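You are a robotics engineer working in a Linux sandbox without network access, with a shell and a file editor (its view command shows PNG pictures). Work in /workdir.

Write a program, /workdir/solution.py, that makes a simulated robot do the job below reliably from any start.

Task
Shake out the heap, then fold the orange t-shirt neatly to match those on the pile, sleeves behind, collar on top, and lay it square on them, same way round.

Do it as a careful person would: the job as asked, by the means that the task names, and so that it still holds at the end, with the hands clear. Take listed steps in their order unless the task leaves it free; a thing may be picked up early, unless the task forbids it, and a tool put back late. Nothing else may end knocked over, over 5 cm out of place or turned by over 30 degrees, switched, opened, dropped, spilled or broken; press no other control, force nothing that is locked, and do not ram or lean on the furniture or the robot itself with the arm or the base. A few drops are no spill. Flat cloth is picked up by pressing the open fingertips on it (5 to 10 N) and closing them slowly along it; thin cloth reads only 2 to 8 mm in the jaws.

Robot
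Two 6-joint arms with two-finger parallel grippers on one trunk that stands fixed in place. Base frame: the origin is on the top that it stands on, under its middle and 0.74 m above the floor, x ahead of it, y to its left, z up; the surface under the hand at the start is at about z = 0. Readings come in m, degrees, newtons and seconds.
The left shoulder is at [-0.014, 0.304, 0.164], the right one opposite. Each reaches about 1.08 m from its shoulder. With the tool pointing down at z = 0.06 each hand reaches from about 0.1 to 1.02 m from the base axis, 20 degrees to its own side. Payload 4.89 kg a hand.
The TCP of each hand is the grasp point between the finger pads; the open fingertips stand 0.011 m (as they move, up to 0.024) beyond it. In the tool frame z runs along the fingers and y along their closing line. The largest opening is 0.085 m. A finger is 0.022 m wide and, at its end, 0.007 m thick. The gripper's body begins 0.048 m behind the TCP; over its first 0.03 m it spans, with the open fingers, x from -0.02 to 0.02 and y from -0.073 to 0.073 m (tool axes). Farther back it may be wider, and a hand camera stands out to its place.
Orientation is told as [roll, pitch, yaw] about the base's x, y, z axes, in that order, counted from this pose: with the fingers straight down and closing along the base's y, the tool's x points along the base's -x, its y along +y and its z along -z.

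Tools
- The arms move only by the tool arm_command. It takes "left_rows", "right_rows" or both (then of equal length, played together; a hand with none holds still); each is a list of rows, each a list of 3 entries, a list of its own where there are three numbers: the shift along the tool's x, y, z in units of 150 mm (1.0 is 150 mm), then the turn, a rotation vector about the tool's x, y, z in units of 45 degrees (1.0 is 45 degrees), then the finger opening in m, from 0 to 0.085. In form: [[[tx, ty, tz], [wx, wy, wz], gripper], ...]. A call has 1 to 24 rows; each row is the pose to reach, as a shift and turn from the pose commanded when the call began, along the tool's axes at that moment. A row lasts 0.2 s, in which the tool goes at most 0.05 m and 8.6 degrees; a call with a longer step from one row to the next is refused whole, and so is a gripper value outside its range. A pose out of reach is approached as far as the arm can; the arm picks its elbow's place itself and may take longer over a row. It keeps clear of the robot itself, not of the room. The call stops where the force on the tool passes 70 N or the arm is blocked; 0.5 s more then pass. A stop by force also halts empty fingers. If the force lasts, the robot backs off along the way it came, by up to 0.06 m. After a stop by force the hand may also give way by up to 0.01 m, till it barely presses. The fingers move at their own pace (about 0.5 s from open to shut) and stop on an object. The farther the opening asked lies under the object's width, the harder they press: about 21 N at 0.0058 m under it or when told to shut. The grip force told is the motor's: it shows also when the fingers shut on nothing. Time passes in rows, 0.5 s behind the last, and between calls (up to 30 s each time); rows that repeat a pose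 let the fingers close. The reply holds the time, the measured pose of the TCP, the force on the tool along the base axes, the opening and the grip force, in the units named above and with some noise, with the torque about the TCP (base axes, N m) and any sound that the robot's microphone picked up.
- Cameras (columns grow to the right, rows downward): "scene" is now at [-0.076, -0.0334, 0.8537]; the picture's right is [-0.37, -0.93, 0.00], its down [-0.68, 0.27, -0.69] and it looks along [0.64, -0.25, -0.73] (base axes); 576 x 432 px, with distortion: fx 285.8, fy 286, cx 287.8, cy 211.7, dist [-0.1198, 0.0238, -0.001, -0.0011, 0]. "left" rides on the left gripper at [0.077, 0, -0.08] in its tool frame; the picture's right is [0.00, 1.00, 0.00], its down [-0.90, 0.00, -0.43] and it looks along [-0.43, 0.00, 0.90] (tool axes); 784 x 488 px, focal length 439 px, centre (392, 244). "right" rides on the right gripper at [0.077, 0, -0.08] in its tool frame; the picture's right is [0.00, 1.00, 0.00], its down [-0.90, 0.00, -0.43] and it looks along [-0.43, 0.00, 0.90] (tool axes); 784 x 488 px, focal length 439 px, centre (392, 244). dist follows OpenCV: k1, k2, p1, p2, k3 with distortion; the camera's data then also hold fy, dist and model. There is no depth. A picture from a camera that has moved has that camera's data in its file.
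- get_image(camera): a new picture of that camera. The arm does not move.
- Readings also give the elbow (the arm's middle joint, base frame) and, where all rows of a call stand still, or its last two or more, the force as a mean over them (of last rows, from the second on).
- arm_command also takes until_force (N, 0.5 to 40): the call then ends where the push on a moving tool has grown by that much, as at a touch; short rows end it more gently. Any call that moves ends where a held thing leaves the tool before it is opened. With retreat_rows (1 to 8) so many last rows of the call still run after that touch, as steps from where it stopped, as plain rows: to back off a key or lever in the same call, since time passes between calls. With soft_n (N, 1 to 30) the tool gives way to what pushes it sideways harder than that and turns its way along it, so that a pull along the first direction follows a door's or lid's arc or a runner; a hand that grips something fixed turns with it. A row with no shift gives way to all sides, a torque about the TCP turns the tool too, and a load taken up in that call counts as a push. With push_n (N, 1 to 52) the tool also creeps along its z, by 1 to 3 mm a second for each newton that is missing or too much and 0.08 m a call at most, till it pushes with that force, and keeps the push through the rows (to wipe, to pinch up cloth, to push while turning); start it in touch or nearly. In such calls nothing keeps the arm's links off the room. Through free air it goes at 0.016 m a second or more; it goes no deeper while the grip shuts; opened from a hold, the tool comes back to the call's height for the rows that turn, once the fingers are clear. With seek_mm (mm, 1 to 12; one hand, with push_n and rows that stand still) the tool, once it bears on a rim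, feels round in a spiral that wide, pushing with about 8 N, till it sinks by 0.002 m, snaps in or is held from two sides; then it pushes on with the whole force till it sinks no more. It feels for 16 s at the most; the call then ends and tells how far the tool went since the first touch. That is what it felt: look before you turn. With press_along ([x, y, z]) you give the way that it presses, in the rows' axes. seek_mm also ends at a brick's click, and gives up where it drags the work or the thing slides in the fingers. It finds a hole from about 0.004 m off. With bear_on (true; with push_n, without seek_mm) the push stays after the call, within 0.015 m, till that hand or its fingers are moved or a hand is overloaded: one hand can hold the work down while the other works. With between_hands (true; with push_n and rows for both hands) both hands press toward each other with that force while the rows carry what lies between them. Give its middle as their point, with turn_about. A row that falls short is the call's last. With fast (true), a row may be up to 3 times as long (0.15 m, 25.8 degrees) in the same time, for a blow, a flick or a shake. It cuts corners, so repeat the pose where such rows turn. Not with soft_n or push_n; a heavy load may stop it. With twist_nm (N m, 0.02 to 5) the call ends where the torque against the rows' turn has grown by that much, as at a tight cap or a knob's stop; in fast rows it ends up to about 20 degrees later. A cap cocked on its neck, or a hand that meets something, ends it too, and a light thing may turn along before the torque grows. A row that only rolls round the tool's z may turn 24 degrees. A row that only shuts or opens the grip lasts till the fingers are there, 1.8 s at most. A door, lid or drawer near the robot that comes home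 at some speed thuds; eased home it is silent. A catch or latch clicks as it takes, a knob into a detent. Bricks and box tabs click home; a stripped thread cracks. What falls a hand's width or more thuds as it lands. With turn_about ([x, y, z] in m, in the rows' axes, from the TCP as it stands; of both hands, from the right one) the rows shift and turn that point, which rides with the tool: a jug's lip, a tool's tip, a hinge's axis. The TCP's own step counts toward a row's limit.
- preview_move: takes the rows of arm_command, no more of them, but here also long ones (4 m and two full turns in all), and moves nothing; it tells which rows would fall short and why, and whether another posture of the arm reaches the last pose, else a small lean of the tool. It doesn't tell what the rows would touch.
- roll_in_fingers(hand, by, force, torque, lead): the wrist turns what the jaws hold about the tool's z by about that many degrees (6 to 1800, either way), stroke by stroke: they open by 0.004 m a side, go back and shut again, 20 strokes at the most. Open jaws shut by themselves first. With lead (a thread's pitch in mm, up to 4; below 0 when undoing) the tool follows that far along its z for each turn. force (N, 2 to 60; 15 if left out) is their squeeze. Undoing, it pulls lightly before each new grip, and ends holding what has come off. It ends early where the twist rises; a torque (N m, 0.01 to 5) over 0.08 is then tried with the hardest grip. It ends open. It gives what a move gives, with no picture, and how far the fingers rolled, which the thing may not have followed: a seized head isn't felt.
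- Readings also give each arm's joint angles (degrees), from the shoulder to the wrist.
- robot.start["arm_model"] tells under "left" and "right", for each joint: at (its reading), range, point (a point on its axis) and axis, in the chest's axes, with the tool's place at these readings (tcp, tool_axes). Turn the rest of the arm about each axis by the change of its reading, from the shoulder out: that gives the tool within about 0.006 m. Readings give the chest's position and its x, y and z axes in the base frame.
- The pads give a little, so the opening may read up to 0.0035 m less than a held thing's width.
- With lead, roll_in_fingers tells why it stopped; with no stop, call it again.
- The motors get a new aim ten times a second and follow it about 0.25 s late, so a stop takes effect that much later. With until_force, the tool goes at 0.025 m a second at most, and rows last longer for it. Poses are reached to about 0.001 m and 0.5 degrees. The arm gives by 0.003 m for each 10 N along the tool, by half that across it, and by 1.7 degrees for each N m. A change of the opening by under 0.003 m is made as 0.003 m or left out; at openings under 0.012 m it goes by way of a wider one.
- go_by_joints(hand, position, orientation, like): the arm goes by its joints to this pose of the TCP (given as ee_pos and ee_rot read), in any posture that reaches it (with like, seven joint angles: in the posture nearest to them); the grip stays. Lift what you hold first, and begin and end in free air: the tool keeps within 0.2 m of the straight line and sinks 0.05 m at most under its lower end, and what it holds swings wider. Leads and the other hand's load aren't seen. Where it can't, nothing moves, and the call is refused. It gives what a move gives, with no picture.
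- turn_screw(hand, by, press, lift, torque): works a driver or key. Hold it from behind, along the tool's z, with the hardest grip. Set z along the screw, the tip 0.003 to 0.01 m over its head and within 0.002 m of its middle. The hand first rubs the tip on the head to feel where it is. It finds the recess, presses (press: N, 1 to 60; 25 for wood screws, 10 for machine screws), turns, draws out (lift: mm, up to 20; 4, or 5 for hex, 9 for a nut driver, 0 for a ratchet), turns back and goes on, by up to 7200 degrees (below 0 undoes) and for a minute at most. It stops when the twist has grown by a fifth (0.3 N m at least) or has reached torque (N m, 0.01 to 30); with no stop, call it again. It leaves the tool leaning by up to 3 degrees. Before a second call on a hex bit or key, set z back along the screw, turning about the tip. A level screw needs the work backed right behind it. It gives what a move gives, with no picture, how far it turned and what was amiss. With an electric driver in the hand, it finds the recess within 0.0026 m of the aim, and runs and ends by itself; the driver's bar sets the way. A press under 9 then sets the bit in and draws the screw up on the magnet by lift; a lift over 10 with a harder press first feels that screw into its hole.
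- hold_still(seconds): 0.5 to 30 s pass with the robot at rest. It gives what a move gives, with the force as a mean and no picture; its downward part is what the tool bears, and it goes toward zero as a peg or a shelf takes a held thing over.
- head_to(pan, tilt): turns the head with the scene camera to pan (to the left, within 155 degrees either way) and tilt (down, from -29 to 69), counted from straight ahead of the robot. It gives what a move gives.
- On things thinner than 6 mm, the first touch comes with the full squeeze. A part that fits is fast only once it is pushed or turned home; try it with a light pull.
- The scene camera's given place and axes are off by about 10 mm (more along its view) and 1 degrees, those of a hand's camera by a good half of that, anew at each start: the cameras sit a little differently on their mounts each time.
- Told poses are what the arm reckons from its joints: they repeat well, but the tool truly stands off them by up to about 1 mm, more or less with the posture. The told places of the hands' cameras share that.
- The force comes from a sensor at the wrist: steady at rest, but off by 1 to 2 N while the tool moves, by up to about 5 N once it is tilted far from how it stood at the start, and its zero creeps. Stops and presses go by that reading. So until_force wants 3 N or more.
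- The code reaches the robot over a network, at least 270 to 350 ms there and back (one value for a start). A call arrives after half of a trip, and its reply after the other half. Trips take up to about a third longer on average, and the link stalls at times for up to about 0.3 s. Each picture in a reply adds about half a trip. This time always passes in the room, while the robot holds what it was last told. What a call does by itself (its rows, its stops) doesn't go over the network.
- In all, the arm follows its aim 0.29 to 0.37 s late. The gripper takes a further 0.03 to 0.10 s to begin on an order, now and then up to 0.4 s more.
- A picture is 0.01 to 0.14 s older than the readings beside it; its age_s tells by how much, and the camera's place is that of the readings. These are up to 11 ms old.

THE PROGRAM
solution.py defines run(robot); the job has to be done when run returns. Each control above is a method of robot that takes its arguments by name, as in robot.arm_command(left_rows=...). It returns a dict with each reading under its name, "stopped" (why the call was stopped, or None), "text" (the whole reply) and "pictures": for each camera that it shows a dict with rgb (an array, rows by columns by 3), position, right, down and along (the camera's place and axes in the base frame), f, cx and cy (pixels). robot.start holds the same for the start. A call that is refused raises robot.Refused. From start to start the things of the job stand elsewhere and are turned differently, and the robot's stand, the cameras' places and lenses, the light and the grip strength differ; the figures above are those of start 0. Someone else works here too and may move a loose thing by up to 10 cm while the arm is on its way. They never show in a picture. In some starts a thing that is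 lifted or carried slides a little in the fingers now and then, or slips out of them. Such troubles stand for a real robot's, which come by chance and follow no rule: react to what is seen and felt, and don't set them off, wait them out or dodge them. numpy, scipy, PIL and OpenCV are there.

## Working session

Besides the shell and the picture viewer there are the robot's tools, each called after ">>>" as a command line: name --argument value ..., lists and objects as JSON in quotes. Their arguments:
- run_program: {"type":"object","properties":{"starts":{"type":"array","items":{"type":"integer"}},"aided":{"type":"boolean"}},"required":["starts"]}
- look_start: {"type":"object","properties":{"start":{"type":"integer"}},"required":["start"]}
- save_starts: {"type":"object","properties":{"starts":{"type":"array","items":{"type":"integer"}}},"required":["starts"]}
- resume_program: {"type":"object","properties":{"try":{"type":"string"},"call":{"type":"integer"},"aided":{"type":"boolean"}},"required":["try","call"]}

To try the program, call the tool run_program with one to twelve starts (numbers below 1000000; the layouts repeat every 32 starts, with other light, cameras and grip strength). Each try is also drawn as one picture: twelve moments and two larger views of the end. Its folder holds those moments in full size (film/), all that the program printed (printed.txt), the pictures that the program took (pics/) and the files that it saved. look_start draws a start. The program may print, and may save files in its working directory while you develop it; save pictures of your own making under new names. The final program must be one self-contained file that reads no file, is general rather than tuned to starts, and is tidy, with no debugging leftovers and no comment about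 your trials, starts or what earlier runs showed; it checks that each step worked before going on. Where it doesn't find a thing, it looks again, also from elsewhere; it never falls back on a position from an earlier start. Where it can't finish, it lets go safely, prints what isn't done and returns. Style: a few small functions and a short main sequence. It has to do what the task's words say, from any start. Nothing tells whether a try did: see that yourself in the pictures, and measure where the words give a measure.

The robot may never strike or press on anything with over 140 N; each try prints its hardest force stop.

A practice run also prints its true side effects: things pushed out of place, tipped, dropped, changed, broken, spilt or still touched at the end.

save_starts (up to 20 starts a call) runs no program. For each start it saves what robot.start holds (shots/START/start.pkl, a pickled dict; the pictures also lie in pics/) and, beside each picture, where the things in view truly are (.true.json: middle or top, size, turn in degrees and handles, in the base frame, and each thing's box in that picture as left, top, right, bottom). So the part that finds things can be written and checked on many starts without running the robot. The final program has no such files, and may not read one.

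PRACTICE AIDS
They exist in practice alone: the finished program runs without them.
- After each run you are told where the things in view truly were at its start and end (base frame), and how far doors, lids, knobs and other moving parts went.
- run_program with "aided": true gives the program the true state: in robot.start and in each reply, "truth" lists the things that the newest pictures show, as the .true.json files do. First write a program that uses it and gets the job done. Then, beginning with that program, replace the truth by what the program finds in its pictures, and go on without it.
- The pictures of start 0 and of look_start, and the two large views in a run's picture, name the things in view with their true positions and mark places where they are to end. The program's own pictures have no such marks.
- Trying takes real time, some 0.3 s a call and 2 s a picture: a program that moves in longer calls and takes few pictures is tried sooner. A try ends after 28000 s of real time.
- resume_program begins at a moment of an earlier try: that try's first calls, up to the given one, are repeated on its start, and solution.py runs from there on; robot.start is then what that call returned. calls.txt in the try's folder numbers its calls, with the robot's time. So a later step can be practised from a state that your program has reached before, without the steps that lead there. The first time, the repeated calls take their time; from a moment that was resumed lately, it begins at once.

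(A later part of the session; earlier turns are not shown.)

```bash
cd /workdir; ls; ls dev runs; cat dev/p_see.py; cat dev/p_see2.py
```

```text
dev
pics
runs
shots
solution.py
start0
dev:
base.py
dbg.py
e1.py
e2.py
e3.py
fake.py
geo.py
kin.py
mont.py
p_move.py
p_see.py
p_see2.py

runs:
002_start1
004_start0
005_start10
005_start12
005_start15
005_start19
005_start4
005_start6
005_start7
005_start8
import numpy as np
import cv2
from scipy import ndimage, optimize
from scipy.spatial.transform import Rotation

CELL = 0.002
CORNER = np.array([-0.3, -1.0])
GRID = np.stack(np.meshgrid(np.arange(650), np.arange(850)), -1) * CELL + CORNER


def unit(angle):
    return np.array([np.cos(angle), np.sin(angle)])


def project(pic, points):
    d = points - pic["position"]
    depth = np.maximum(d @ pic["along"], 1e-3)
    x, y = d @ pic["right"] / depth, d @ pic["down"] / depth
    r2 = x * x + y * y
    k1, k2, p1, p2, k3 = pic.get("dist", [0] * 5)
    gain = 1 + r2 * (k1 + r2 * (k2 + r2 * k3))
    u = pic["cx"] + pic["f"] * (x * gain + 2 * p1 * x * y + p2 * (r2 + 2 * x * x))
    v = pic["cy"] + pic.get("fy", pic["f"]) * (y * gain + 2 * p2 * x * y + p1 * (r2 + 2 * y * y))
    return np.where(r2 < 2.5, u, -9).astype("f4"), np.where(r2 < 2.5, v, -9).astype("f4")


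def top_view(pic, image, height=0.0):
    u, v = project(pic, np.dstack([GRID, np.full(GRID.shape[:2], height)]))
    return cv2.remap(image, u, v, cv2.INTER_LINEAR)


def warmth(rgb):
    log = np.log(cv2.GaussianBlur(rgb.astype("f4"), (0, 0), 1.0) + 4)
    return log[..., 0] - log[..., 1], log[..., 0] - log[..., 2]


def find_table(pic):
    _, yellow = warmth(pic["rgb"])
    yellow = top_view(pic, yellow - np.percentile(yellow, 30))
    wood = ndimage.binary_opening(yellow > 0.25, iterations=8)
    labels, _ = ndimage.label(wood)
    wood = labels == np.bincount(labels[wood]).argmax()
    rim = GRID[wood & ~ndimage.binary_erosion(wood)]

    def straightness(angle):
        along = rim @ np.array([unit(angle), unit(angle - np.pi / 2)]).T
        return (along > np.percentile(along, 97, axis=0) - 0.01).sum()
    angle = max(np.radians(np.arange(-30, 60, 0.5)), key=straightness)
    axes = np.array([unit(angle), unit(angle - np.pi / 2)])
    return axes, np.percentile(rim @ axes.T, 0.5, axis=0), np.percentile(rim @ axes.T, 95, axis=0), wood


def cells(points):
    return np.round((np.asarray(points) - CORNER) / CELL).astype("i4")


def colours(pic):
    red, yellow = warmth(pic["rgb"])
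    warm = yellow > 0.3
    split = cv2.threshold((np.clip(red[warm], 0, 0.7) * 360).astype("u1"), 0, 1, cv2.THRESH_OTSU)[0] / 360
    cloth = (red > np.clip(split, 0.27, 0.4)) & (yellow > 0.55)
    return cloth, warm


def mosaic(pics, height=0.004):
    best = np.zeros(GRID.shape[:2])
    cloth = np.zeros(GRID.shape[:2], bool)
    rgb = np.zeros((*cloth.shape, 3), "u1")
    for pic in pics:
        orange, warm = colours(pic)
        worth = np.where(warm, 1.0, 0.3).astype("f4")
        if "dist" in pic:
            worth *= 0.4
        else:
            worth[320:, 40:250] = worth[320:, 530:745] = 0
        worth = top_view(pic, worth, height) / (1 + norm(GRID - pic["position"][:2]))
        better = worth > best
        best[better] = worth[better]
        cloth[better] = top_view(pic, orange.astype("f4"), height)[better] > 0.5
        rgb[better] = top_view(pic, pic["rgb"], height)[better]
    return cloth, rgb


def blobs(mask, least=0.008):
    mask = ndimage.binary_fill_holes(ndimage.binary_opening(mask, iterations=2))
    labels, count = ndimage.label(mask)
    found = [labels == k for k in np.nonzero(np.bincount(labels.ravel()) * CELL ** 2 > least)[0] if k]
    return sorted(found, key=lambda blob: -blob.sum())
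```

```bash
cd /workdir; cat dev/p_move.py; cat dev/e3.py; cat /tmp/dry.py; cat dev/fake.py
```

```text
HANDS = ("left", "right")
MOUNT = {"left": np.array([0.06, 0.42]), "right": np.array([0.06, -0.42])}
MAST = np.array([-0.03, 0.0])
DOWN = np.diag([-1.0, 1.0, -1.0])
UP = np.array([0.0, 0.0, 1.0])
TIP = 0.0245
LEANS = np.array(sorted(((a, b) for a in range(-70, 71, 5) for b in range(-70, 71, 5)), key=lambda v: np.hypot(*v)), float)


class Trouble(Exception):
    pass


def heading(v):
    return np.arctan2(v[..., 1], v[..., 0])


def norm(v):
    return np.linalg.norm(v, axis=-1)


def tool_axes(pose):
    pose = np.asarray(pose, float)
    lean = Rotation.from_rotvec(np.stack([-pose[..., 5], pose[..., 4], 0 * pose[..., 4]], -1), degrees=True)
    return (lean * Rotation.from_rotvec(pose[..., 3:4] * UP, degrees=True)).as_matrix() @ DOWN


def arm_margin(hand, poses, wall):
    """Room left (m) to the limits of reach, the arm's own shoulder, the wall and its bins."""
    axes = tool_axes(poses)
    tip, z = poses[:, :3], axes[:, :, 2]
    side = 1 if hand == "right" else -1
    shoulder = np.append(MOUNT[hand], 0.164)
    wrist = tip - (TIP + 0.242) * z
    swing = heading(wrist - shoulder) - side * np.arcsin(np.minimum(0.134 / norm((wrist - shoulder)[:, :2]), 1))
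    ahead = np.stack([np.cos(swing), np.sin(swing), 0 * swing], -1)
    inward = side * np.cross(UP, ahead)
    link = side * np.cross(z, inward)
    forearm = wrist - 0.1 * link / norm(link)[:, None] - 0.134 * inward
    span = norm(forearm - shoulder)
    lens = tip + axes @ [0.077, 0, -0.105]
    margins = [0.805 - span, span - 0.185]
    for point, radius in ((tip, 0.012), (tip - 0.08 * z, 0.045), (tip - 0.17 * z, 0.045), (lens, 0.035), (wrist, 0.06), (forearm, 0.065)):
        gap = wall[2] - point[:, :2] @ wall[:2]
        margins += [gap - radius, np.hypot(np.maximum(gap - 0.1, 0), np.maximum(abs(point[:, 2] - 0.46) - 0.11, 0)) - radius - 0.02]
        if point is not forearm:
            margins.append(norm(point - shoulder - 0.134 * inward) - radius - 0.115)
    return np.min(margins, axis=0)


class Cell:
    def __init__(self, robot):
        self.robot, self.state = robot, robot.start
        self.grip = {hand: 0.085 if self.state[hand + "_gripper_width"] > .08 else self.state[hand + "_gripper_width"] for hand in HANDS}
        self.yaw = {hand: 0.0 for hand in HANDS}
        self.t0 = time.time()

    def log(s, *a):
        r = s.state
        print(f"[{time.time()-s.t0:5.0f} {r['time']:5.1f}]", *a, '|', *[f"{h[0]} {s.pose(h)[:3].round(3)} {s.pose(h)[3:].round(0)} F{r[h+'_contact_force']} w{r[h+'_gripper_width']} g{r[h+'_gripper_force']}" for h in HANDS], r['stopped'] or '', *[l for l in r['text'].split('\n') if 'reach' in l or 'sound' in l or 'heard' in l], flush=True)

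    def axes(self, hand):
        return Rotation.from_euler("xyz", self.state[hand + "_ee_rot"], degrees=True).as_matrix() @ DOWN

    def pose(self, hand):
        axes = self.axes(hand)
        turn = np.cross(UP, -axes[:, 2])
        turn *= np.arccos(np.clip(-axes[2, 2], -1, 1)) / max(norm(turn), 1e-9)
        yaw = np.degrees(heading((Rotation.from_rotvec(-turn).as_matrix() @ axes @ DOWN)[:, 0]))
        yaw = self.yaw[hand] + (yaw - self.yaw[hand] + 180) % 360 - 180
        return np.array([*(self.state[hand + "_ee_pos"] + TIP * axes[:, 2]), yaw, *np.degrees([turn[1], -turn[0]])])

    def settle(self, hand, point, yaw, lean=(0, 0), level=False):
        """The pose at this point with the least extra lean that the arm can take."""
        leans = np.outer(sorted(range(-35, 36, 5), key=abs), unit(np.radians(yaw))) if level else LEANS + lean
        poses = np.hstack([np.tile([*point, yaw], (len(leans), 1)), leans])
        margin = arm_margin(hand, poses, self.wall)
        return poses[np.argmax(np.minimum(margin, 0.005))]

    def play(self, paths, **options):
        count = max(len(path) for path in paths.values())
        for first in range(0, count, 24):
            rows = {}
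            for hand, path in paths.items():
                part, axes = np.array(path[first:first + 24]), self.axes(hand)
                goals = tool_axes(part)
                shifts = (part[:, :3] - TIP * goals[:, :, 2] - self.state[hand + "_ee_pos"]) @ axes / 0.15
                turns = Rotation.from_matrix(axes.T @ goals).as_rotvec(degrees=True) / 45
                rows[hand + "_rows"] = [[s.tolist(), t.tolist(), float(g)] for s, t, g in zip(shifts, turns, part[:, 6])]
                self.grip[hand], self.yaw[hand] = part[-1, 6], part[-1, 3]
            self.state = self.robot.arm_command(**rows, **options)
            if self.state["stopped"]:
                self.log('STOPPED')
                break

    def move(self, *keys, pace=1.0, **options):
        """Each key maps hands to a pose, with or without a finger opening."""
        now = {hand: np.append(self.pose(hand), self.grip[hand]) for hand in HANDS if any(hand in key for key in keys)}
        paths = {hand: [] for hand in now}
        for key in keys:
            goal = {hand: np.append(key.get(hand, pose), pose[6])[:7] for hand, pose in now.items()}
            steps = [goal[hand] - now[hand] for hand in now]
            turns = [norm(s[4:6]) + abs(s[3]) for s in steps]
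            count = int(np.ceil(max(max(turn / 8, (norm(s[:3]) + TIP * np.radians(norm(s[4:6]))) / 0.047) for s, turn in zip(steps, turns)) / pace + 1e-6))
            for hand in now:
                rows = np.linspace(now[hand], goal[hand], count + 1)[1:]
                rows[:, 6] = goal[hand][6]
                paths[hand] += list(rows)
            now = goal
        for hand, path in paths.items():
            m = arm_margin(hand, np.array(path), self.wall).min()
            if m < -0.005: print('   tight', hand, round(m, 3))
        self.play(paths, **options)
        for hand in now:
            if norm(self.pose(hand)[:3] - now[hand][:3]) > .008: self.log('SHORT', hand, now[hand].round(3))


import os
from PIL import Image
def startno(): return int(os.getcwd().split('start')[-1].split('_')[0])
def P3(p, z): return np.array([p[0], p[1], z])
def uv(c, u, v): return (c.hi - [v, u]) @ c.tax
def view(c, tag):
    mid = uv(c, .38, .3)
    keys = {'left': np.append(c.settle('left', P3(mid + [0, .14], .47), 90, (0, 10)), .085), 'right': np.append(c.settle('right', P3(mid - [0, .12], .47), -90, (0, -10)), .085)}
    c.move(keys)
    rs = [c.robot.get_image(camera=h) for h in HANDS]
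    pics = [r['pictures'][h] for r, h in zip(rs, HANDS)]
    cloth, rgb = mosaic(pics)
    c.n = getattr(c, 'n', 0) + 1
    t = c.robot.get_image(camera='scene').get('truth')
    c.t = [x for x in t if x['name'] == 'orange t-shirt'][0]
    Image.fromarray(np.ascontiguousarray(np.swapaxes(rgb, 0, 1)[::-1, ::-1])).save(f'top{c.n:02d}_{tag}.png')
    c.log('view', tag); print('   ', {k: c.t[k] for k in ('own_corners', 'neck', 'top_z', 'lies_open')})
    found = blobs(cloth)
    return min(found, key=lambda b: norm(GRID[b].mean(0) - c.t['centre'][:2]))
def pick_yaw(c, hand, point, closing, near=-30):
    y = np.degrees(heading(closing)) - 90
    y = near + (y - near + 90) % 180 - 90
    return y
def pinch(c, grips, w=.04, mode='push', thick=.003, hover=.1):
    P = {h: c.settle(h, P3(p, thick), yaw, level=True) for h, (p, yaw) in grips.items()}
    c.move({h: [*(P[h] + [0, 0, hover, 0, 0, 0]), w] for h in P}); c.log('hover')
    for h in P: P[h][2] += .011 * np.sin(np.radians(norm(P[h][4:6])))
    if mode == 'push':
        c.move({h: P[h] for h in P}); c.log('down')
        c.play({h: [[*c.pose(h), w], [*c.pose(h), 0]] for h in P}, push_n=7)
    else:
        for h in P: P[h][2] -= .0045
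        c.move({h: P[h] for h in P}); c.log('down')
        c.move({h: [*P[h] + [0, 0, .001, 0, 0, 0], 0] for h in P})
    c.log('pinched')
def carry(c, *steps, **kw):
    c.move(*[{h: c.settle(h, *a) for h, a in s.items()} for s in steps], **kw)
def release(c, hands, w=.03):
    P = {h: c.pose(h) for h in hands}
    c.move({h: [*P[h], w] for h in P}, {h: P[h] + [*(-tool_axes(P[h])[:, 2] * .05), 0, 0, 0] for h in P}, {h: P[h] + [*(-tool_axes(P[h])[:, 2] * .05 + [0, 0, .08]), 0, 0, 0] for h in P}); c.log('released')
def frame(t):
    q = np.array(t['own_corners'])[:, :2]; hem = (q[0] + q[1]) / 2; up = np.array(t['neck'])[:2] - hem; up /= norm(up)
    return hem, up, np.array([up[1], -up[0]])
def snap(c, *cams):
    for k in cams: c.robot.get_image(camera=k)

def flat(c, n):
    v = {4: 0, 7: 1, 8: 2, 10: 3, 11: 4, 23: 5}[n]
    mode = ['push', 'pos'][v % 2]; w = [.04, .04, .05, .05, .03, .03][v]; back = [0, 40, 40, 0, 40, 0][v]
    view(c, 'start')
    hem, up, rt = frame(c.t)
    F = .1075
    gl, gr = hem + rt * F + up * .463, hem + rt * F + up * .014
    y0 = pick_yaw(c, 'left', gl, rt, -45)
    pinch(c, {'left': (gl, y0), 'right': (gr, y0)}, w, mode)
    snap(c, 'left', 'right')
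    span = .455
    U, V = -c.tax[1], -c.tax[0]
    def line(mid, ang, z, lean=(0, 0)):
        d = unit(ang) * span / 2; yaw = y0 + np.degrees(ang - heading(up))
        return {'left': (P3(mid + d, z), yaw, lean), 'right': (P3(mid - d, z), yaw, lean)}
    a0, a1 = heading(up), heading(-V)
    carry(c, line((gl + gr) / 2 - rt * .08 + up * .06, a0, .15), line(uv(c, .42, .36), a0, .42), line(uv(c, .33, .32), (a0 + a1) / 2, .42), line(uv(c, .21, .28), a1, .42)); c.log('hang')
    snap(c, 'scene')
    carry(c, line(uv(c, .3, .28), a1, .34), line(uv(c, .56, .28), a1, .08, U * back), line(uv(c, .63, .28), a1, .014, U * back)); c.log('laid')
    release(c, HANDS); view(c, 'flip')
    q = np.array(c.t['own_corners'])[:, :2]
    k = np.argmin(q[:2] @ U); hc = q[k]; st = q[2 + np.argmin(q[2:] @ U)]
    d = st - hc; ang = heading(d) - np.arctan2(.387, .093)
    ang = heading(d) + np.arctan2(.093, .387); up = unit(ang); out = np.array([up[1], -up[0]])
    hem = hc - out * .182
    at = lambda a, b: hem + out * a + up * b
    y0 = pick_yaw(c, 'left', None, out, 45)
    G = {'left': (.255, .368), 'right': (.167, .016)}
    pinch(c, {h: (at(*G[h]), y0) for h in G}, w, mode)
    keys = []
    for s in np.radians([30, 60, 90, 120, 150, 180]):
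        keys.append({h: (P3(at(F - .005 + (a - F + .005) * np.cos(s), b), .014 + .85 * (a - F) * np.sin(s)), y0, -out * back * max(0, s / np.pi * 2 - 1)) for h, (a, b) in G.items()})
    carry(c, *keys); c.log('folded')
    release(c, HANDS); view(c, 'side')
    yl, yr = pick_yaw(c, 'left', None, up, -45), pick_yaw(c, 'left', None, up, -135 + 180)
    yl = np.degrees(heading(-out)) - 180; yl = (yl + 210) % 360 - 210; yr = np.degrees(heading(out)) - 180; yr = (yr + 210) % 360 - 210
    if yr > 100: yr -= 180
    Y = {'left': yl, 'right': yr}; A = {'left': -.085, 'right': .085}
    pinch(c, {h: (at(A[h], .462), Y[h]) for h in HANDS}, w, mode, thick=.005)
    keys = []
    for b, z, s in [(.43, .07, 0), (.36, .15, 0), (.25, .2, .3), (.14, .14, .7), (.07, .06, 1), (.03, .02, 1)]:
        keys.append({h: (P3(at(A[h], b), z), Y[h], -up * back * s) for h in HANDS})
    carry(c, *keys); c.log('cross')
    release(c, HANDS); blob = view(c, 'cross')
    ab = (GRID[blob] - hem) @ np.array([out, up]).T
    lo, hi = np.percentile(ab, [1, 99], axis=0); print('packet', lo, hi)
    pile = [x for x in c.robot.get_image(camera='scene')['truth'] if 'folded' in x['name']]
    pc, pa = (np.array(pile[0]['centre'][:2]), np.radians(pile[0]['yaw'] - 90)) if pile else (uv(c, .76, .17), a1)
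    pup = unit(pa); pout = np.array([pup[1], -pup[0]]); dy = np.degrees(pa - ang)
    am = (lo[0] + hi[0]) / 2
    if v in (2, 5): A = {'left': 0}
    end = -1 if v in (1, 4) else 1
    bg = hi[1] - .018 if end == 1 else lo[1] + .025
    if len(A) == 1: c.move({'right': c.home['right']})
    pinch(c, {h: (at(am + A[h], bg), Y[h]) for h in A}, max(w, .05), 'push', thick=.012)
    pat = lambda a, b: pc + pout * a + pup * b
    carry(c, {h: (P3(at(am + A[h], bg - end * .1), .15), Y[h]) for h in A}, {h: (P3(at(am + A[h], bg - end * .15), .31), Y[h]) for h in A}, {h: (P3(pat(A[h], -end * .15), .31), Y[h] + dy) for h in A}); c.log('over pile')
    snap(c, 'scene')
    carry(c, *[{h: (P3(pat(A[h], end * b), z), Y[h] + dy, pup * end * 40 * s) for h in A} for b, z, s in [(-.08, .25, .2), (.05, .12, .8), (.105, .06, 1)]]); c.log('placed')
    release(c, A, .04); view(c, 'end')
    c.move({'left': c.settle('left', P3(pc - [.05, 0], .3), 0)}); snap(c, 'left')

def shake(c, hands):
    P = {h: c.pose(h) for h in hands}
    c.move(*[{h: P[h] - [0, 0, dz, 0, 0, 0] for h in P} for dz in (.12, 0, .12, 0, 0)], pace=2.9, fast=True); c.log('shaken')
def extreme(blob, d, inset=.018):
    pts = GRID[blob]; s = pts @ d
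    tip = pts[s > s.max() - .004].mean(0)
    near = pts[norm(pts - tip) < .05].mean(0)
    inward = (near - tip) / norm(near - tip)
    return tip + inward * inset, inward
def heap(c, n):
    blob = view(c, 'start')
    A, B = uv(c, .6, .44), uv(c, .11, .1); d = (B - A) / norm(B - A)
    for k in range(2):
        p, inward = extreme(blob, -d)
        y = pick_yaw(c, 'right', p, np.array([inward[1], -inward[0]]), -45)
        c.move({'left': [.35, .3, .35, 0, 0, 0]})
        pinch(c, {'right': (p, y)}, .04, 'pos', thick=.005, hover=.16)
        carry(c, {'right': (P3(p * .6 + A * .4, .3), y)}, {'right': (P3(A, .67), y)}); c.log('up')
        if n in (6, 12, 19): shake(c, ['right'])
        snap(c, 'scene'); print('   ', c.robot.get_image(camera='scene')['truth'][0])
        carry(c, {'right': (P3(A + d * .05, .57), y)}, {'right': (P3(B, .015), y)}); c.log('laid')
        release(c, ['right']); blob = view(c, f'rope{k}')
    (pl, il), (pr, ir) = extreme(blob, -d), extreme(blob, d)
    Y = {'left': pick_yaw(c, 'left', pl, np.array([d[1], -d[0]]), -45), 'right': pick_yaw(c, 'left', pl, np.array([d[1], -d[0]]), -45)}
    pinch(c, {'left': (pl, Y['left']), 'right': (pr, Y['right'])}, .04, 'pos', thick=.004)
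    span = min(norm(pl - pr), .56); a0 = heading(pl - pr); print('span', norm(pl - pr))
    def line(mid, ang, z):
        e = unit(ang) * span / 2
        return {'left': (P3(mid + e, z), Y['left'] + np.degrees(ang - a0)), 'right': (P3(mid - e, z), Y['right'] + np.degrees(ang - a0))}
    a1 = heading(-c.tax[1])
    carry(c, line(uv(c, .42, .33), (a0 + a1) / 2, .25), line(uv(c, .47, .45), a1, .44)); c.log('hang')
    for i in range(4):
        pull = (np.array(c.state['right_contact_force']) - c.state['left_contact_force'])[:2] @ unit(a1) / 2
        print('   span', round(span, 3), 'pull', round(pull, 2))
        if pull > 1.5: break
        span += .025; carry(c, line(uv(c, .47, .45), a1, .44))
    shake(c, HANDS); print('   ', c.robot.get_image(camera='scene')['truth'][0])
    carry(c, line(uv(c, .36, .05), a1, .015)); c.log('laid')
    release(c, HANDS); view(c, 'diag')

def run(robot):
    np.set_printoptions(suppress=True)
    c = Cell(robot); n = startno()
    c.tax, c.lo, c.hi, _ = find_table(robot.start['pictures']['scene'])
    c.wall = np.array([*c.tax[1], c.hi[1]]); c.home = {h: c.pose(h) for h in HANDS}
    mid = uv(c, .42, .3)
    for yl, yr, z in [(0, 0, .3), (-90, -135, .36)]:
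        c.move({'left': c.settle('left', P3(mid + [-.05, .17], z), yl), 'right': c.settle('right', P3(mid - [0, .12], z), yr)}); snap(c, 'left', 'right')
    (flat if robot.start['truth'][0]['lies_open'] > .5 else heap)(c, n)
import sys,os; sys.path[:0]=['/workdir','/workdir/dev']
import solution as S, numpy as np
from fake import Fake
for n in map(int,sys.argv[1:]):
    os.makedirs(f'/tmp/dry/x_start{n}',exist_ok=True); os.chdir(f'/tmp/dry/x_start{n}'); S.run(Fake(n))
"""Kinematic stand-in for dry runs: checks row limits and follows the rows exactly."""
import pickle, json, numpy as np
from scipy.spatial.transform import Rotation as Rot
D=np.diag([-1.,1,-1])
class Fake:
    class Refused(Exception): pass
    def __init__(s,n):
        s.start=pickle.load(open(f'/workdir/shots/{n}/start.pkl','rb')); s.start['truth']=json.load(open(f'/workdir/shots/{n}/pics/000_scene.true.json'))['things']; s.r=dict(s.start); s.trace=[]
    def get_image(s,camera): return dict(s.r,pictures=s.start['pictures'])
    def hold_still(s,seconds): return dict(s.r)
    def arm_command(s,fast=False,**k):
        r=dict(s.r)
        for h in('left','right'):
            rows=k.get(h+'_rows')
            if not rows: continue
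            assert len(rows)<=24
            R=Rot.from_euler('xyz',r[h+'_ee_rot'],degrees=True).as_matrix()@D; p0,q0=np.zeros(3),Rot.identity()
            for t,w,g in rows:
                p=np.array(t)*.15; q=Rot.from_rotvec(np.array(w)*45,degrees=True); f=3 if fast else 1
                assert np.linalg.norm(p-p0)<=.05*f and np.degrees((q0.inv()*q).magnitude())<=8.6*f and 0<=g<=.085,(p-p0,np.degrees((q0.inv()*q).magnitude()),g)
                p0,q0=p,q
            r[h+'_ee_pos']=list(r[h+'_ee_pos']+R@p); r[h+'_ee_rot']=list(Rot.from_matrix(R@q.as_matrix()@D).as_euler('xyz',degrees=True)); r[h+'_gripper_width']=max(g,.003)
            n=len(rows)
        r['time']+=n*.2+.8; s.r=r; return r
```

View /workdir/start0/pics/000_scene.png

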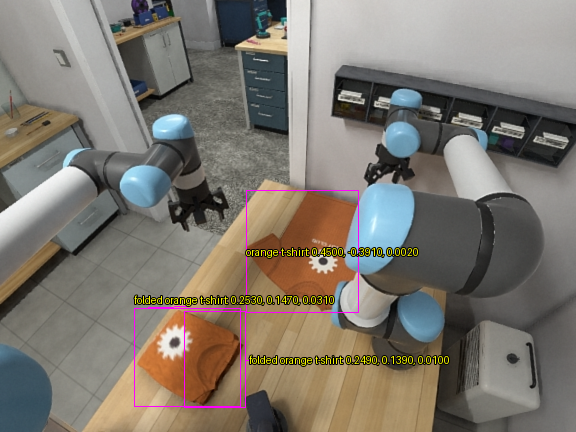

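```bash
cd /workdir; cat dev/dbg.py dev/mont.py; cat shots/4/pics/000_scene.true.json | head -c 2500; echo; python3 /tmp/dry.py 4 12 2>&1 | cut -c1-170 | head -90
```

```text
import numpy as np, cv2, json
from PIL import Image
from geo import loadpic
def show(im): return np.ascontiguousarray(np.swapaxes(im,0,1)[::-1,::-1])
def sheet(ims,cols,scale=1,out='/tmp/m.jpg'):
    h=max(i.shape[0] for i in ims); w=max(i.shape[1] for i in ims)
    ims=[np.pad(i,((0,h-i.shape[0]),(0,w-i.shape[1]),(0,0))) for i in ims]
    ims=ims+[ims[0]*0]*(-len(ims)%cols)
    a=np.vstack([np.hstack(ims[i:i+cols]) for i in range(0,len(ims),cols)])
    Image.fromarray(cv2.resize(a,None,fx=scale,fy=scale,interpolation=cv2.INTER_AREA)).save(out,quality=88)
def label(im,t,s=1.0): cv2.putText(im,str(t),(5,int(28*s)),0,s,(0,0,0),5); cv2.putText(im,str(t),(5,int(28*s)),0,s,(255,255,0),2); return im
import sys, glob
from PIL import Image, ImageDraw
def mont(files, out, cols=3, w=640):
    ims=[Image.open(f).convert('RGB') for f in files]
    ims=[im.resize((w,int(im.height*w/im.width)),Image.LANCZOS) for im in ims]
    h=max(im.height for im in ims); rows=(len(ims)+cols-1)//cols
    W=Image.new('RGB',(cols*w,rows*h))
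    for i,(im,f) in enumerate(zip(ims,files)):
        d=ImageDraw.Draw(im); t='/'.join(f.replace('/pics','').split('/')[-2:]); d.rectangle((0,0,7*len(t),12),fill='black'); d.text((2,0),t,fill='yellow')
        W.paste(im,((i%cols)*w,(i//cols)*h))
    W.save(out,quality=88)
if __name__=='__main__':
    mont(sys.argv[3:], '/tmp/m.jpg', int(sys.argv[1]), int(sys.argv[2]))
{"time_s": 0.0, "things": [{"name": "orange t-shirt", "centre": [0.477, -0.295, 0.002], "corners": [[0.789, -0.349, 0.003], [0.58, -0.011, 0.003], [0.193, -0.401, 0.003], [0.533, -0.608, 0.002]], "top_z": 0.008, "own_corners": [[0.533, -0.608, 0.002], [0.789, -0.349, 0.003], [0.58, -0.011, 0.003], [0.193, -0.401, 0.003]], "lies_open": 1.0, "neck": [0.318, -0.138, 0.002], "box": [212, 150, 349, 259]}]}
[    0  11.6] view start | l [ 0.461 -0.041  0.47 ] [90. -0. 10.] F[0.0, 0.0, 0.0] w0.085 g0.0 r [ 0.461 -0.301  0.47 ] [-90.   0. -10.] F[0.0, 0.0, 0.0] w0.085 g0.1 
    {'own_corners': [[0.533, -0.608, 0.002], [0.789, -0.349, 0.003], [0.58, -0.011, 0.003], [0.193, -0.401, 0.003]], 'neck': [0.318, -0.138, 0.002], 'top_z': 0.008, 'lies
   tight right -0.075
[    0  16.2] hover | l [ 0.408 -0.076  0.103] [-45.  -0.  -0.] F[0.0, 0.0, 0.0] w0.04 g0.0 r [ 0.727 -0.392  0.103] [-45. -11.  11.] F[0.0, 0.0, 0.0] w0.04 g0.1 
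   tight right -0.055
[    0  17.6] down | l [ 0.408 -0.076  0.003] [-45.  -0.  -0.] F[0.0, 0.0, 0.0] w0.04 g0.0 r [ 0.727 -0.392  0.006] [-45. -11.  11.] F[0.0, 0.0, 0.0] w0.04 g0.1 
[    0  18.8] pinched | l [ 0.408 -0.076  0.003] [-45.  -0.  -0.] F[0.0, 0.0, 0.0] w0.003 g0.0 r [ 0.727 -0.392  0.006] [-45. -11.  11.] F[0.0, 0.0, 0.0] w0.003 g0.1 
   tight right -0.023
[    0  26.0] hang | l [ 0.756 -0.127  0.42 ] [-135.  -20.   20.] F[0.0, 0.0, 0.0] w0.003 g0.0 r [ 0.435 -0.448  0.42 ] [-135.   -0.   -0.] F[0.0, 0.0, 0.0] w0.003 g0.1 
[    0  29.8] laid | l [0.459 0.17  0.014] [-135.   -0.   -0.] F[0.0, 0.0, 0.0] w0.003 g0.0 r [ 0.138 -0.151  0.014] [-135.   -0.    5.] F[0.0, 0.0, 0.0] w0.003 g0.1 
[    0  31.6] released | l [0.459 0.17  0.144] [-135.   -0.   -0.] F[0.0, 0.0, 0.0] w0.03 g0.0 r [ 0.138 -0.147  0.144] [-135.   -0.    5.] F[0.0, 0.0, 0.0] w0.03 g0.1 
[    1  39.2] view flip | l [ 0.461 -0.041  0.47 ] [90.  0. 10.] F[0.0, 0.0, 0.0] w0.085 g0.0 r [ 0.461 -0.301  0.47 ] [-90.   0. -10.] F[0.0, 0.0, 0.0] w0.085 g0.1 
    {'own_corners': [[0.533, -0.608, 0.002], [0.789, -0.349, 0.003], [0.58, -0.011, 0.003], [0.193, -0.401, 0.003]], 'neck': [0.318, -0.138, 0.002], 'top_z': 0.008, 'lies
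   tight right -0.08
[    1  43.0] hover | l [ 0.205 -0.426  0.103] [-18.  -0.  -0.] F[0.0, 0.0, 0.0] w0.04 g0.0 r [ 0.513 -0.617  0.103] [-18. -14.   5.] F[0.0, 0.0, 0.0] w0.04 g0.1 
   tight right -0.058
[    1  44.4] down | l [ 0.205 -0.426  0.003] [-18.  -0.  -0.] F[0.0, 0.0, 0.0] w0.04 g0.0 r [ 0.513 -0.617  0.006] [-18. -14.   5.] F[0.0, 0.0, 0.0] w0.04 g0.1 
[    1  45.6] pinched | l [ 0.205 -0.426  0.003] [-18.  -0.  -0.] F[0.0, 0.0, 0.0] w0.003 g0.0 r [ 0.513 -0.617  0.006] [-18. -14.   5.] F[0.0, 0.0, 0.0] w0.003 g0.1 
   tight left -0.047
   tight right -0.036
[    1  49.6] folded | l [ 0.112 -0.716  0.014] [-18.  -0.  60.] F[0.0, 0.0, 0.0] w0.003 g0.0 r [ 0.474 -0.74   0.014] [-18. -20.  15.] F[0.0, 0.0, 0.0] w0.003 g0.1 
   tight left -0.047
   tight right -0.072
[    1  51.4] released | l [ 0.112 -0.673  0.119] [-18.  -0.  60.] F[0.0, 0.0, 0.0] w0.03 g0.0 r [ 0.457 -0.728  0.139] [-18. -20.  15.] F[0.0, 0.0, 0.0] w0.03 g0.1 
   tight right -0.063
[    1  56.2] view side | l [ 0.461 -0.041  0.47 ] [90. -0. 10.] F[0.0, 0.0, 0.0] w0.085 g0.0 r [ 0.461 -0.301  0.47 ] [-90.   0. -10.] F[0.0, 0.0, 0.0] w0.085 g0.1 
    {'own_corners': [[0.533, -0.608, 0.002], [0.789, -0.349, 0.003], [0.58, -0.011, 0.003], [0.193, -0.401, 0.003]], 'neck': [0.318, -0.138, 0.002], 'top_z': 0.008, 'lies
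   tight left -0.103
   tight right -0.08
[    1  61.0] hover | l [ 0.011 -0.721  0.105] [72. 11. 33.] F[0.0, 0.0, 0.0] w0.04 g0.0 r [ 0.063 -0.559  0.105] [-108.  -11.  -33.] F[0.0, 0.0, 0.0] w0.04 g0.1 
   tight left -0.099
   tight right -0.03
[    1  62.2] down | l [ 0.011 -0.721  0.011] [72. 11. 33.] F[0.0, 0.0, 0.0] w0.04 g0.0 r [ 0.063 -0.559  0.011] [-108.  -11.  -33.] F[0.0, 0.0, 0.0] w0.04 g0.1 
[    1  63.4] pinched | l [ 0.011 -0.721  0.011] [72. 11. 33.] F[0.0, 0.0, 0.0] w0.003 g0.0 r [ 0.063 -0.559  0.011] [-108.  -11.  -33.] F[0.0, 0.0, 0.0] w0.003 g0.1 
   tight left -0.233
   tight right -0.027
[    1  68.4] cross | l [ 0.423 -0.853  0.02 ] [ 72. -15.  60.] F[0.0, 0.0, 0.0] w0.003 g0.0 r [ 0.475 -0.691  0.02 ] [-108.  -20.   15.] F[0.0, 0.0, 0.0] w0.003 g0.1 
   tight left -0.233
   tight right -0.038
[    1  70.2] released | l [ 0.412 -0.81   0.124] [ 72. -15.  60.] F[0.0, 0.0, 0.0] w0.03 g0.0 r [ 0.458 -0.678  0.145] [-108.  -20.   15.] F[0.0, 0.0, 0.0] w0.03 g0.1 
   tight left -0.148
   tight right -0.041
[    1  74.8] view cross | l [ 0.461 -0.041  0.47 ] [90.  0. 10.] F[0.0, 0.0, 0.0] w0.085 g0.0 r [ 0.461 -0.301  0.47 ] [-90.   0. -10.] F[0.0, 0.0, 0.0] w0.085 g0.1 
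    {'own_corners': [[0.533, -0.608, 0.002], [0.789, -0.349, 0.003], [0.58, -0.011, 0.003], [0.193, -0.401, 0.003]], 'neck': [0.318, -0.138, 0.002], 'top_z': 0.008, 'lies
packet [ 0.22045424 -0.11572482] [0.73277901 0.33989331]
[    1  77.8] hover | l [ 0.291 -0.31   0.112] [72. -0. -0.] F[0.0, 0.0, 0.0] w0.05 g0.0 r [ 0.343 -0.148  0.112] [-108.   -0.   -0.] F[0.0, 0.0, 0.0] w0.05 g0.1 
[    1  79.2] down | l [ 0.291 -0.31   0.012] [72. -0. -0.] F[0.0, 0.0, 0.0] w0.05 g0.0 r [ 0.343 -0.148  0.012] [-108.   -0.   -0.] F[0.0, 0.0, 0.0] w0.05 g0.1 
[    1  80.4] pinched | l [ 0.291 -0.31   0.012] [72. -0. -0.] F[0.0, 0.0, 0.0] w0.003 g0.0 r [ 0.343 -0.148  0.012] [-108.   -0.   -0.] F[0.0, 0.0, 0.0] w0.003 g0.1 
[    1  87.0] over pile | l [0.118 0.133 0.31 ] [-45.  -0.  -0.] F[0.0, 0.0, 0.0] w0.003 g0.0 r [0.238 0.013 0.31 ] [-225.   -0.   -0.] F[0.0, 0.0, 0.0] w0.003 g0.1 
[    1  89.8] placed | l [0.299 0.314 0.06 ] [-45.  28.  28.] F[0.0, 0.0, 0.0] w0.003 g0.0 r [0.419 0.193 0.06 ] [-225.   23.   28.] F[0.0, 0.0, 0.0] w0.003 g0.1 
   tight right -0.053
[    1  91.6] released | l [0.321 0.336 0.178] [-45.  28.  28.] F[0.0, 0.0, 0.0] w0.04 g0.0 r [0.438 0.216 0.18 ] [-225.   23.   28.] F[0.0, 0.0, 0.0] w0.04 g0.1 
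   tight right -0.032
[    1  97.0] view end | l [ 0.461 -0.041  0.47 ] [90. -0. 10.] F[0.0, 0.0, 0.0] w0.085 g0.0 r [ 0.461 -0.301  0.47 ] [-90.  -0. -10.] F[0.0, 0.0, 0.0] w0.085 g0.1 
    {'own_corners': [[0.533, -0.608, 0.002], [0.789, -0.349, 0.003], [0.58, -0.011, 0.003], [0.193, -0.401, 0.003]], 'neck': [0.318, -0.138, 0.002], 'top_z': 0.008, 'lies
[    0  11.4] view start | l [ 0.459 -0.041  0.47 ] [90. -0. 10.] F[0.0, 0.0, 0.0] w0.085 g0.0 r [ 0.459 -0.301  0.47 ] [-90.   0. -10.] F[0.0, 0.0, 0.0] w0.085 g0.0 
    {'own_corners': [[0.423, -0.125, 0.002], [0.476, -0.135, 0.002], [0.558, -0.234, 0.001], [0.417, -0.204, 0.001]], 'neck': [0.5, -0.197, 0.052], 'top_z': 0.122, 'lies_
[    0  18.0] hover | l [0.35 0.3  0.35] [ 0. -0.  0.] F[0.0, 0.0, 0.0] w0.085 g0.0 r [ 0.405 -0.133  0.165] [-8. -0. -0.] F[0.0, 0.0, 0.0] w0.04 g0.0 
[    0  19.6] down | l [0.35 0.3  0.35] [ 0. -0.  0.] F[0.0, 0.0, 0.0] w0.085 g0.0 r [ 0.405 -0.133  0.   ] [-8. -0. -0.] F[0.0, 0.0, 0.0] w0.04 g0.0 
[    0  20.6] pinched | l [0.35 0.3  0.35] [ 0. -0.  0.] F[0.0, 0.0, 0.0] w0.085 g0.0 r [ 0.405 -0.133  0.002] [-8. -0. -0.] F[0.0, 0.0, 0.0] w0.003 g0.0 
[    0  24.6] up | l [0.35 0.3  0.35] [ 0. -0.  0.] F[0.0, 0.0, 0.0] w0.085 g0.0 r [ 0.205 -0.125  0.67 ] [-8. -0. -0.] F[0.0, 0.0, 0.0] w0.003 g0.0 
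[    0  26.4] shaken | l [0.35 0.3  0.35] [ 0. -0.  0.] F[0.0, 0.0, 0.0] w0.085 g0.0 r [ 0.205 -0.125  0.67 ] [-8. -0. -0.] F[0.0, 0.0, 0.0] w0.003 g0.0 
    {'name': 'orange t-shirt', 'centre': [0.478, -0.162, 0.038], 'corners': [[0.554, -0.088, 0.002], [0.396, -0.109, 0.014], [0.431, -0.242, 0.048], [0.573, -0.23, 0.002]
   tight right -0.022
[    0  31.2] laid | l [0.35 0.3  0.35] [ 0. -0.  0.] F[0.0, 0.0, 0.0] w0.085 g0.0 r [ 0.792 -0.231  0.015] [ -8. -10.   5.] F[0.0, 0.0, 0.0] w0.003 g0.0 
   tight right -0.061
[    0  33.0] released | l [0.35 0.3  0.35] [ 0. -0.  0.] F[0.0, 0.0, 0.0] w0.085 g0.0 r [ 0.783 -0.227  0.144] [ -8. -10.   5.] F[0.0, 0.0, 0.0] w0.03 g0.0 
   tight right -0.052
[    1  36.4] view rope0 | l [ 0.459 -0.041  0.47 ] [90.  0. 10.] F[0.0, 0.0, 0.0] w0.085 g0.0 r [ 0.459 -0.301  0.47 ] [-90.  -0. -10.] F[0.0, 0.0, 0.0] w0.085 g0.0 
    {'own_corners': [[0.423, -0.125, 0.002], [0.476, -0.135, 0.002], [0.558, -0.234, 0.001], [0.417, -0.204, 0.001]], 'neck': [0.5, -0.197, 0.052], 'top_z': 0.122, 'lies_
[    1  43.0] hover | l [0.35 0.3  0.35] [ 0. -0.  0.] F[0.0, 0.0, 0.0] w0.085 g0.0 r [ 0.405 -0.133  0.165] [-8. -0. -0.] F[0.0, 0.0, 0.0] w0.04 g0.0 
[    1  44.6] down | l [0.35 0.3  0.35] [ 0. -0.  0.] F[0.0, 0.0, 0.0] w0.085 g0.0 r [ 0.405 -0.133  0.   ] [-8. -0. -0.] F[0.0, 0.0, 0.0] w0.04 g0.0 
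[    1  45.6] pinched | l [0.35 0.3  0.35] [ 0. -0.  0.] F[0.0, 0.0, 0.0] w0.085 g0.0 r [ 0.405 -0.133  0.002] [-8. -0. -0.] F[0.0, 0.0, 0.0] w0.003 g0.0 
[    1  49.6] up | l [0.35 0.3  0.35] [ 0. -0.  0.] F[0.0, 0.0, 0.0] w0.085 g0.0 r [ 0.205 -0.125  0.67 ] [-8. -0. -0.] F[0.0, 0.0, 0.0] w0.003 g0.0 
[    1  51.4] shaken | l [0.35 0.3  0.35] [ 0. -0.  0.] F[0.0, 0.0, 0.0] w0.085 g0.0 r [ 0.205 -0.125  0.67 ] [-8. -0. -0.] F[0.0, 0.0, 0.0] w0.003 g0.0 
    {'name': 'orange t-shirt', 'centre': [0.478, -0.162, 0.038], 'corners': [[0.554, -0.088, 0.002], [0.396, -0.109, 0.014], [0.431, -0.242, 0.048], [0.573, -0.23, 0.002]
   tight right -0.022
[    1  56.2] laid | l [0.35 0.3  0.35] [ 0. -0.  0.] F[0.0, 0.0, 0.0] w0.085 g0.0 r [ 0.792 -0.231  0.015] [ -8. -10.   5.] F[0.0, 0.0, 0.0] w0.003 g0.0 
   tight right -0.061
[    1  58.0] released | l [0.35 0.3  0.35] [ 0. -0.  0.] F[0.0, 0.0, 0.0] w0.085 g0.0 r [ 0.783 -0.227  0.144] [ -8. -10.   5.] F[0.0, 0.0, 0.0] w0.03 g0.0 
   tight right -0.052
[    1  61.4] view rope1 | l [ 0.459 -0.041  0.47 ] [90.  0. 10.] F[0.0, 0.0, 0.0] w0.085 g0.0 r [ 0.459 -0.301  0.47 ] [-90.  -0. -10.] F[0.0, 0.0, 0.0] w0.085 g0.0 
    {'own_corners': [[0.423, -0.125, 0.002], [0.476, -0.135, 0.002], [0.558, -0.234, 0.001], [0.417, -0.204, 0.001]], 'neck': [0.5, -0.197, 0.052], 'top_z': 0.122, 'lies_
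[    1  65.0] hover | l [ 0.405 -0.133  0.104] [-10.  -0.  -0.] F[0.0, 0.0, 0.0] w0.04 g0.0 r [ 0.571 -0.202  0.104] [-10.  -0.  -0.] F[0.0, 0.0, 0.0] w0.04 g0.0 
[    1  66.4] down | l [ 0.405 -0.133 -0.001] [-10.  -0.  -0.] F[0.0, 0.0, 0.0] w0.04 g0.0 r [ 0.571 -0.202 -0.001] [-10.  -0.  -0.] F[0.0, 0.0, 0.0] w0.04 g0.0 
[    1  67.4] pinched | l [ 0.405 -0.133  0.001] [-10.  -0.  -0.] F[0.0, 0.0, 0.0] w0.003 g0.0 r [ 0.571 -0.202  0.001] [-10.  -0.  -0.] F[0.0, 0.0, 0.0] w0.003 g0.0 
span 0.18012786813457002
[    1  70.6] hang | l [ 0.226 -0.16   0.44 ] [-33.  -0.  -0.] F[0.0, 0.0, 0.0] w0.003 g0.0 r [ 0.353 -0.288  0.44 ] [-33.  -0.  -0.] F[0.0, 0.0, 0.0] w0.003 g0.0 
   span 0.18 pull 0.0
   span 0.205 pull 0.0
```

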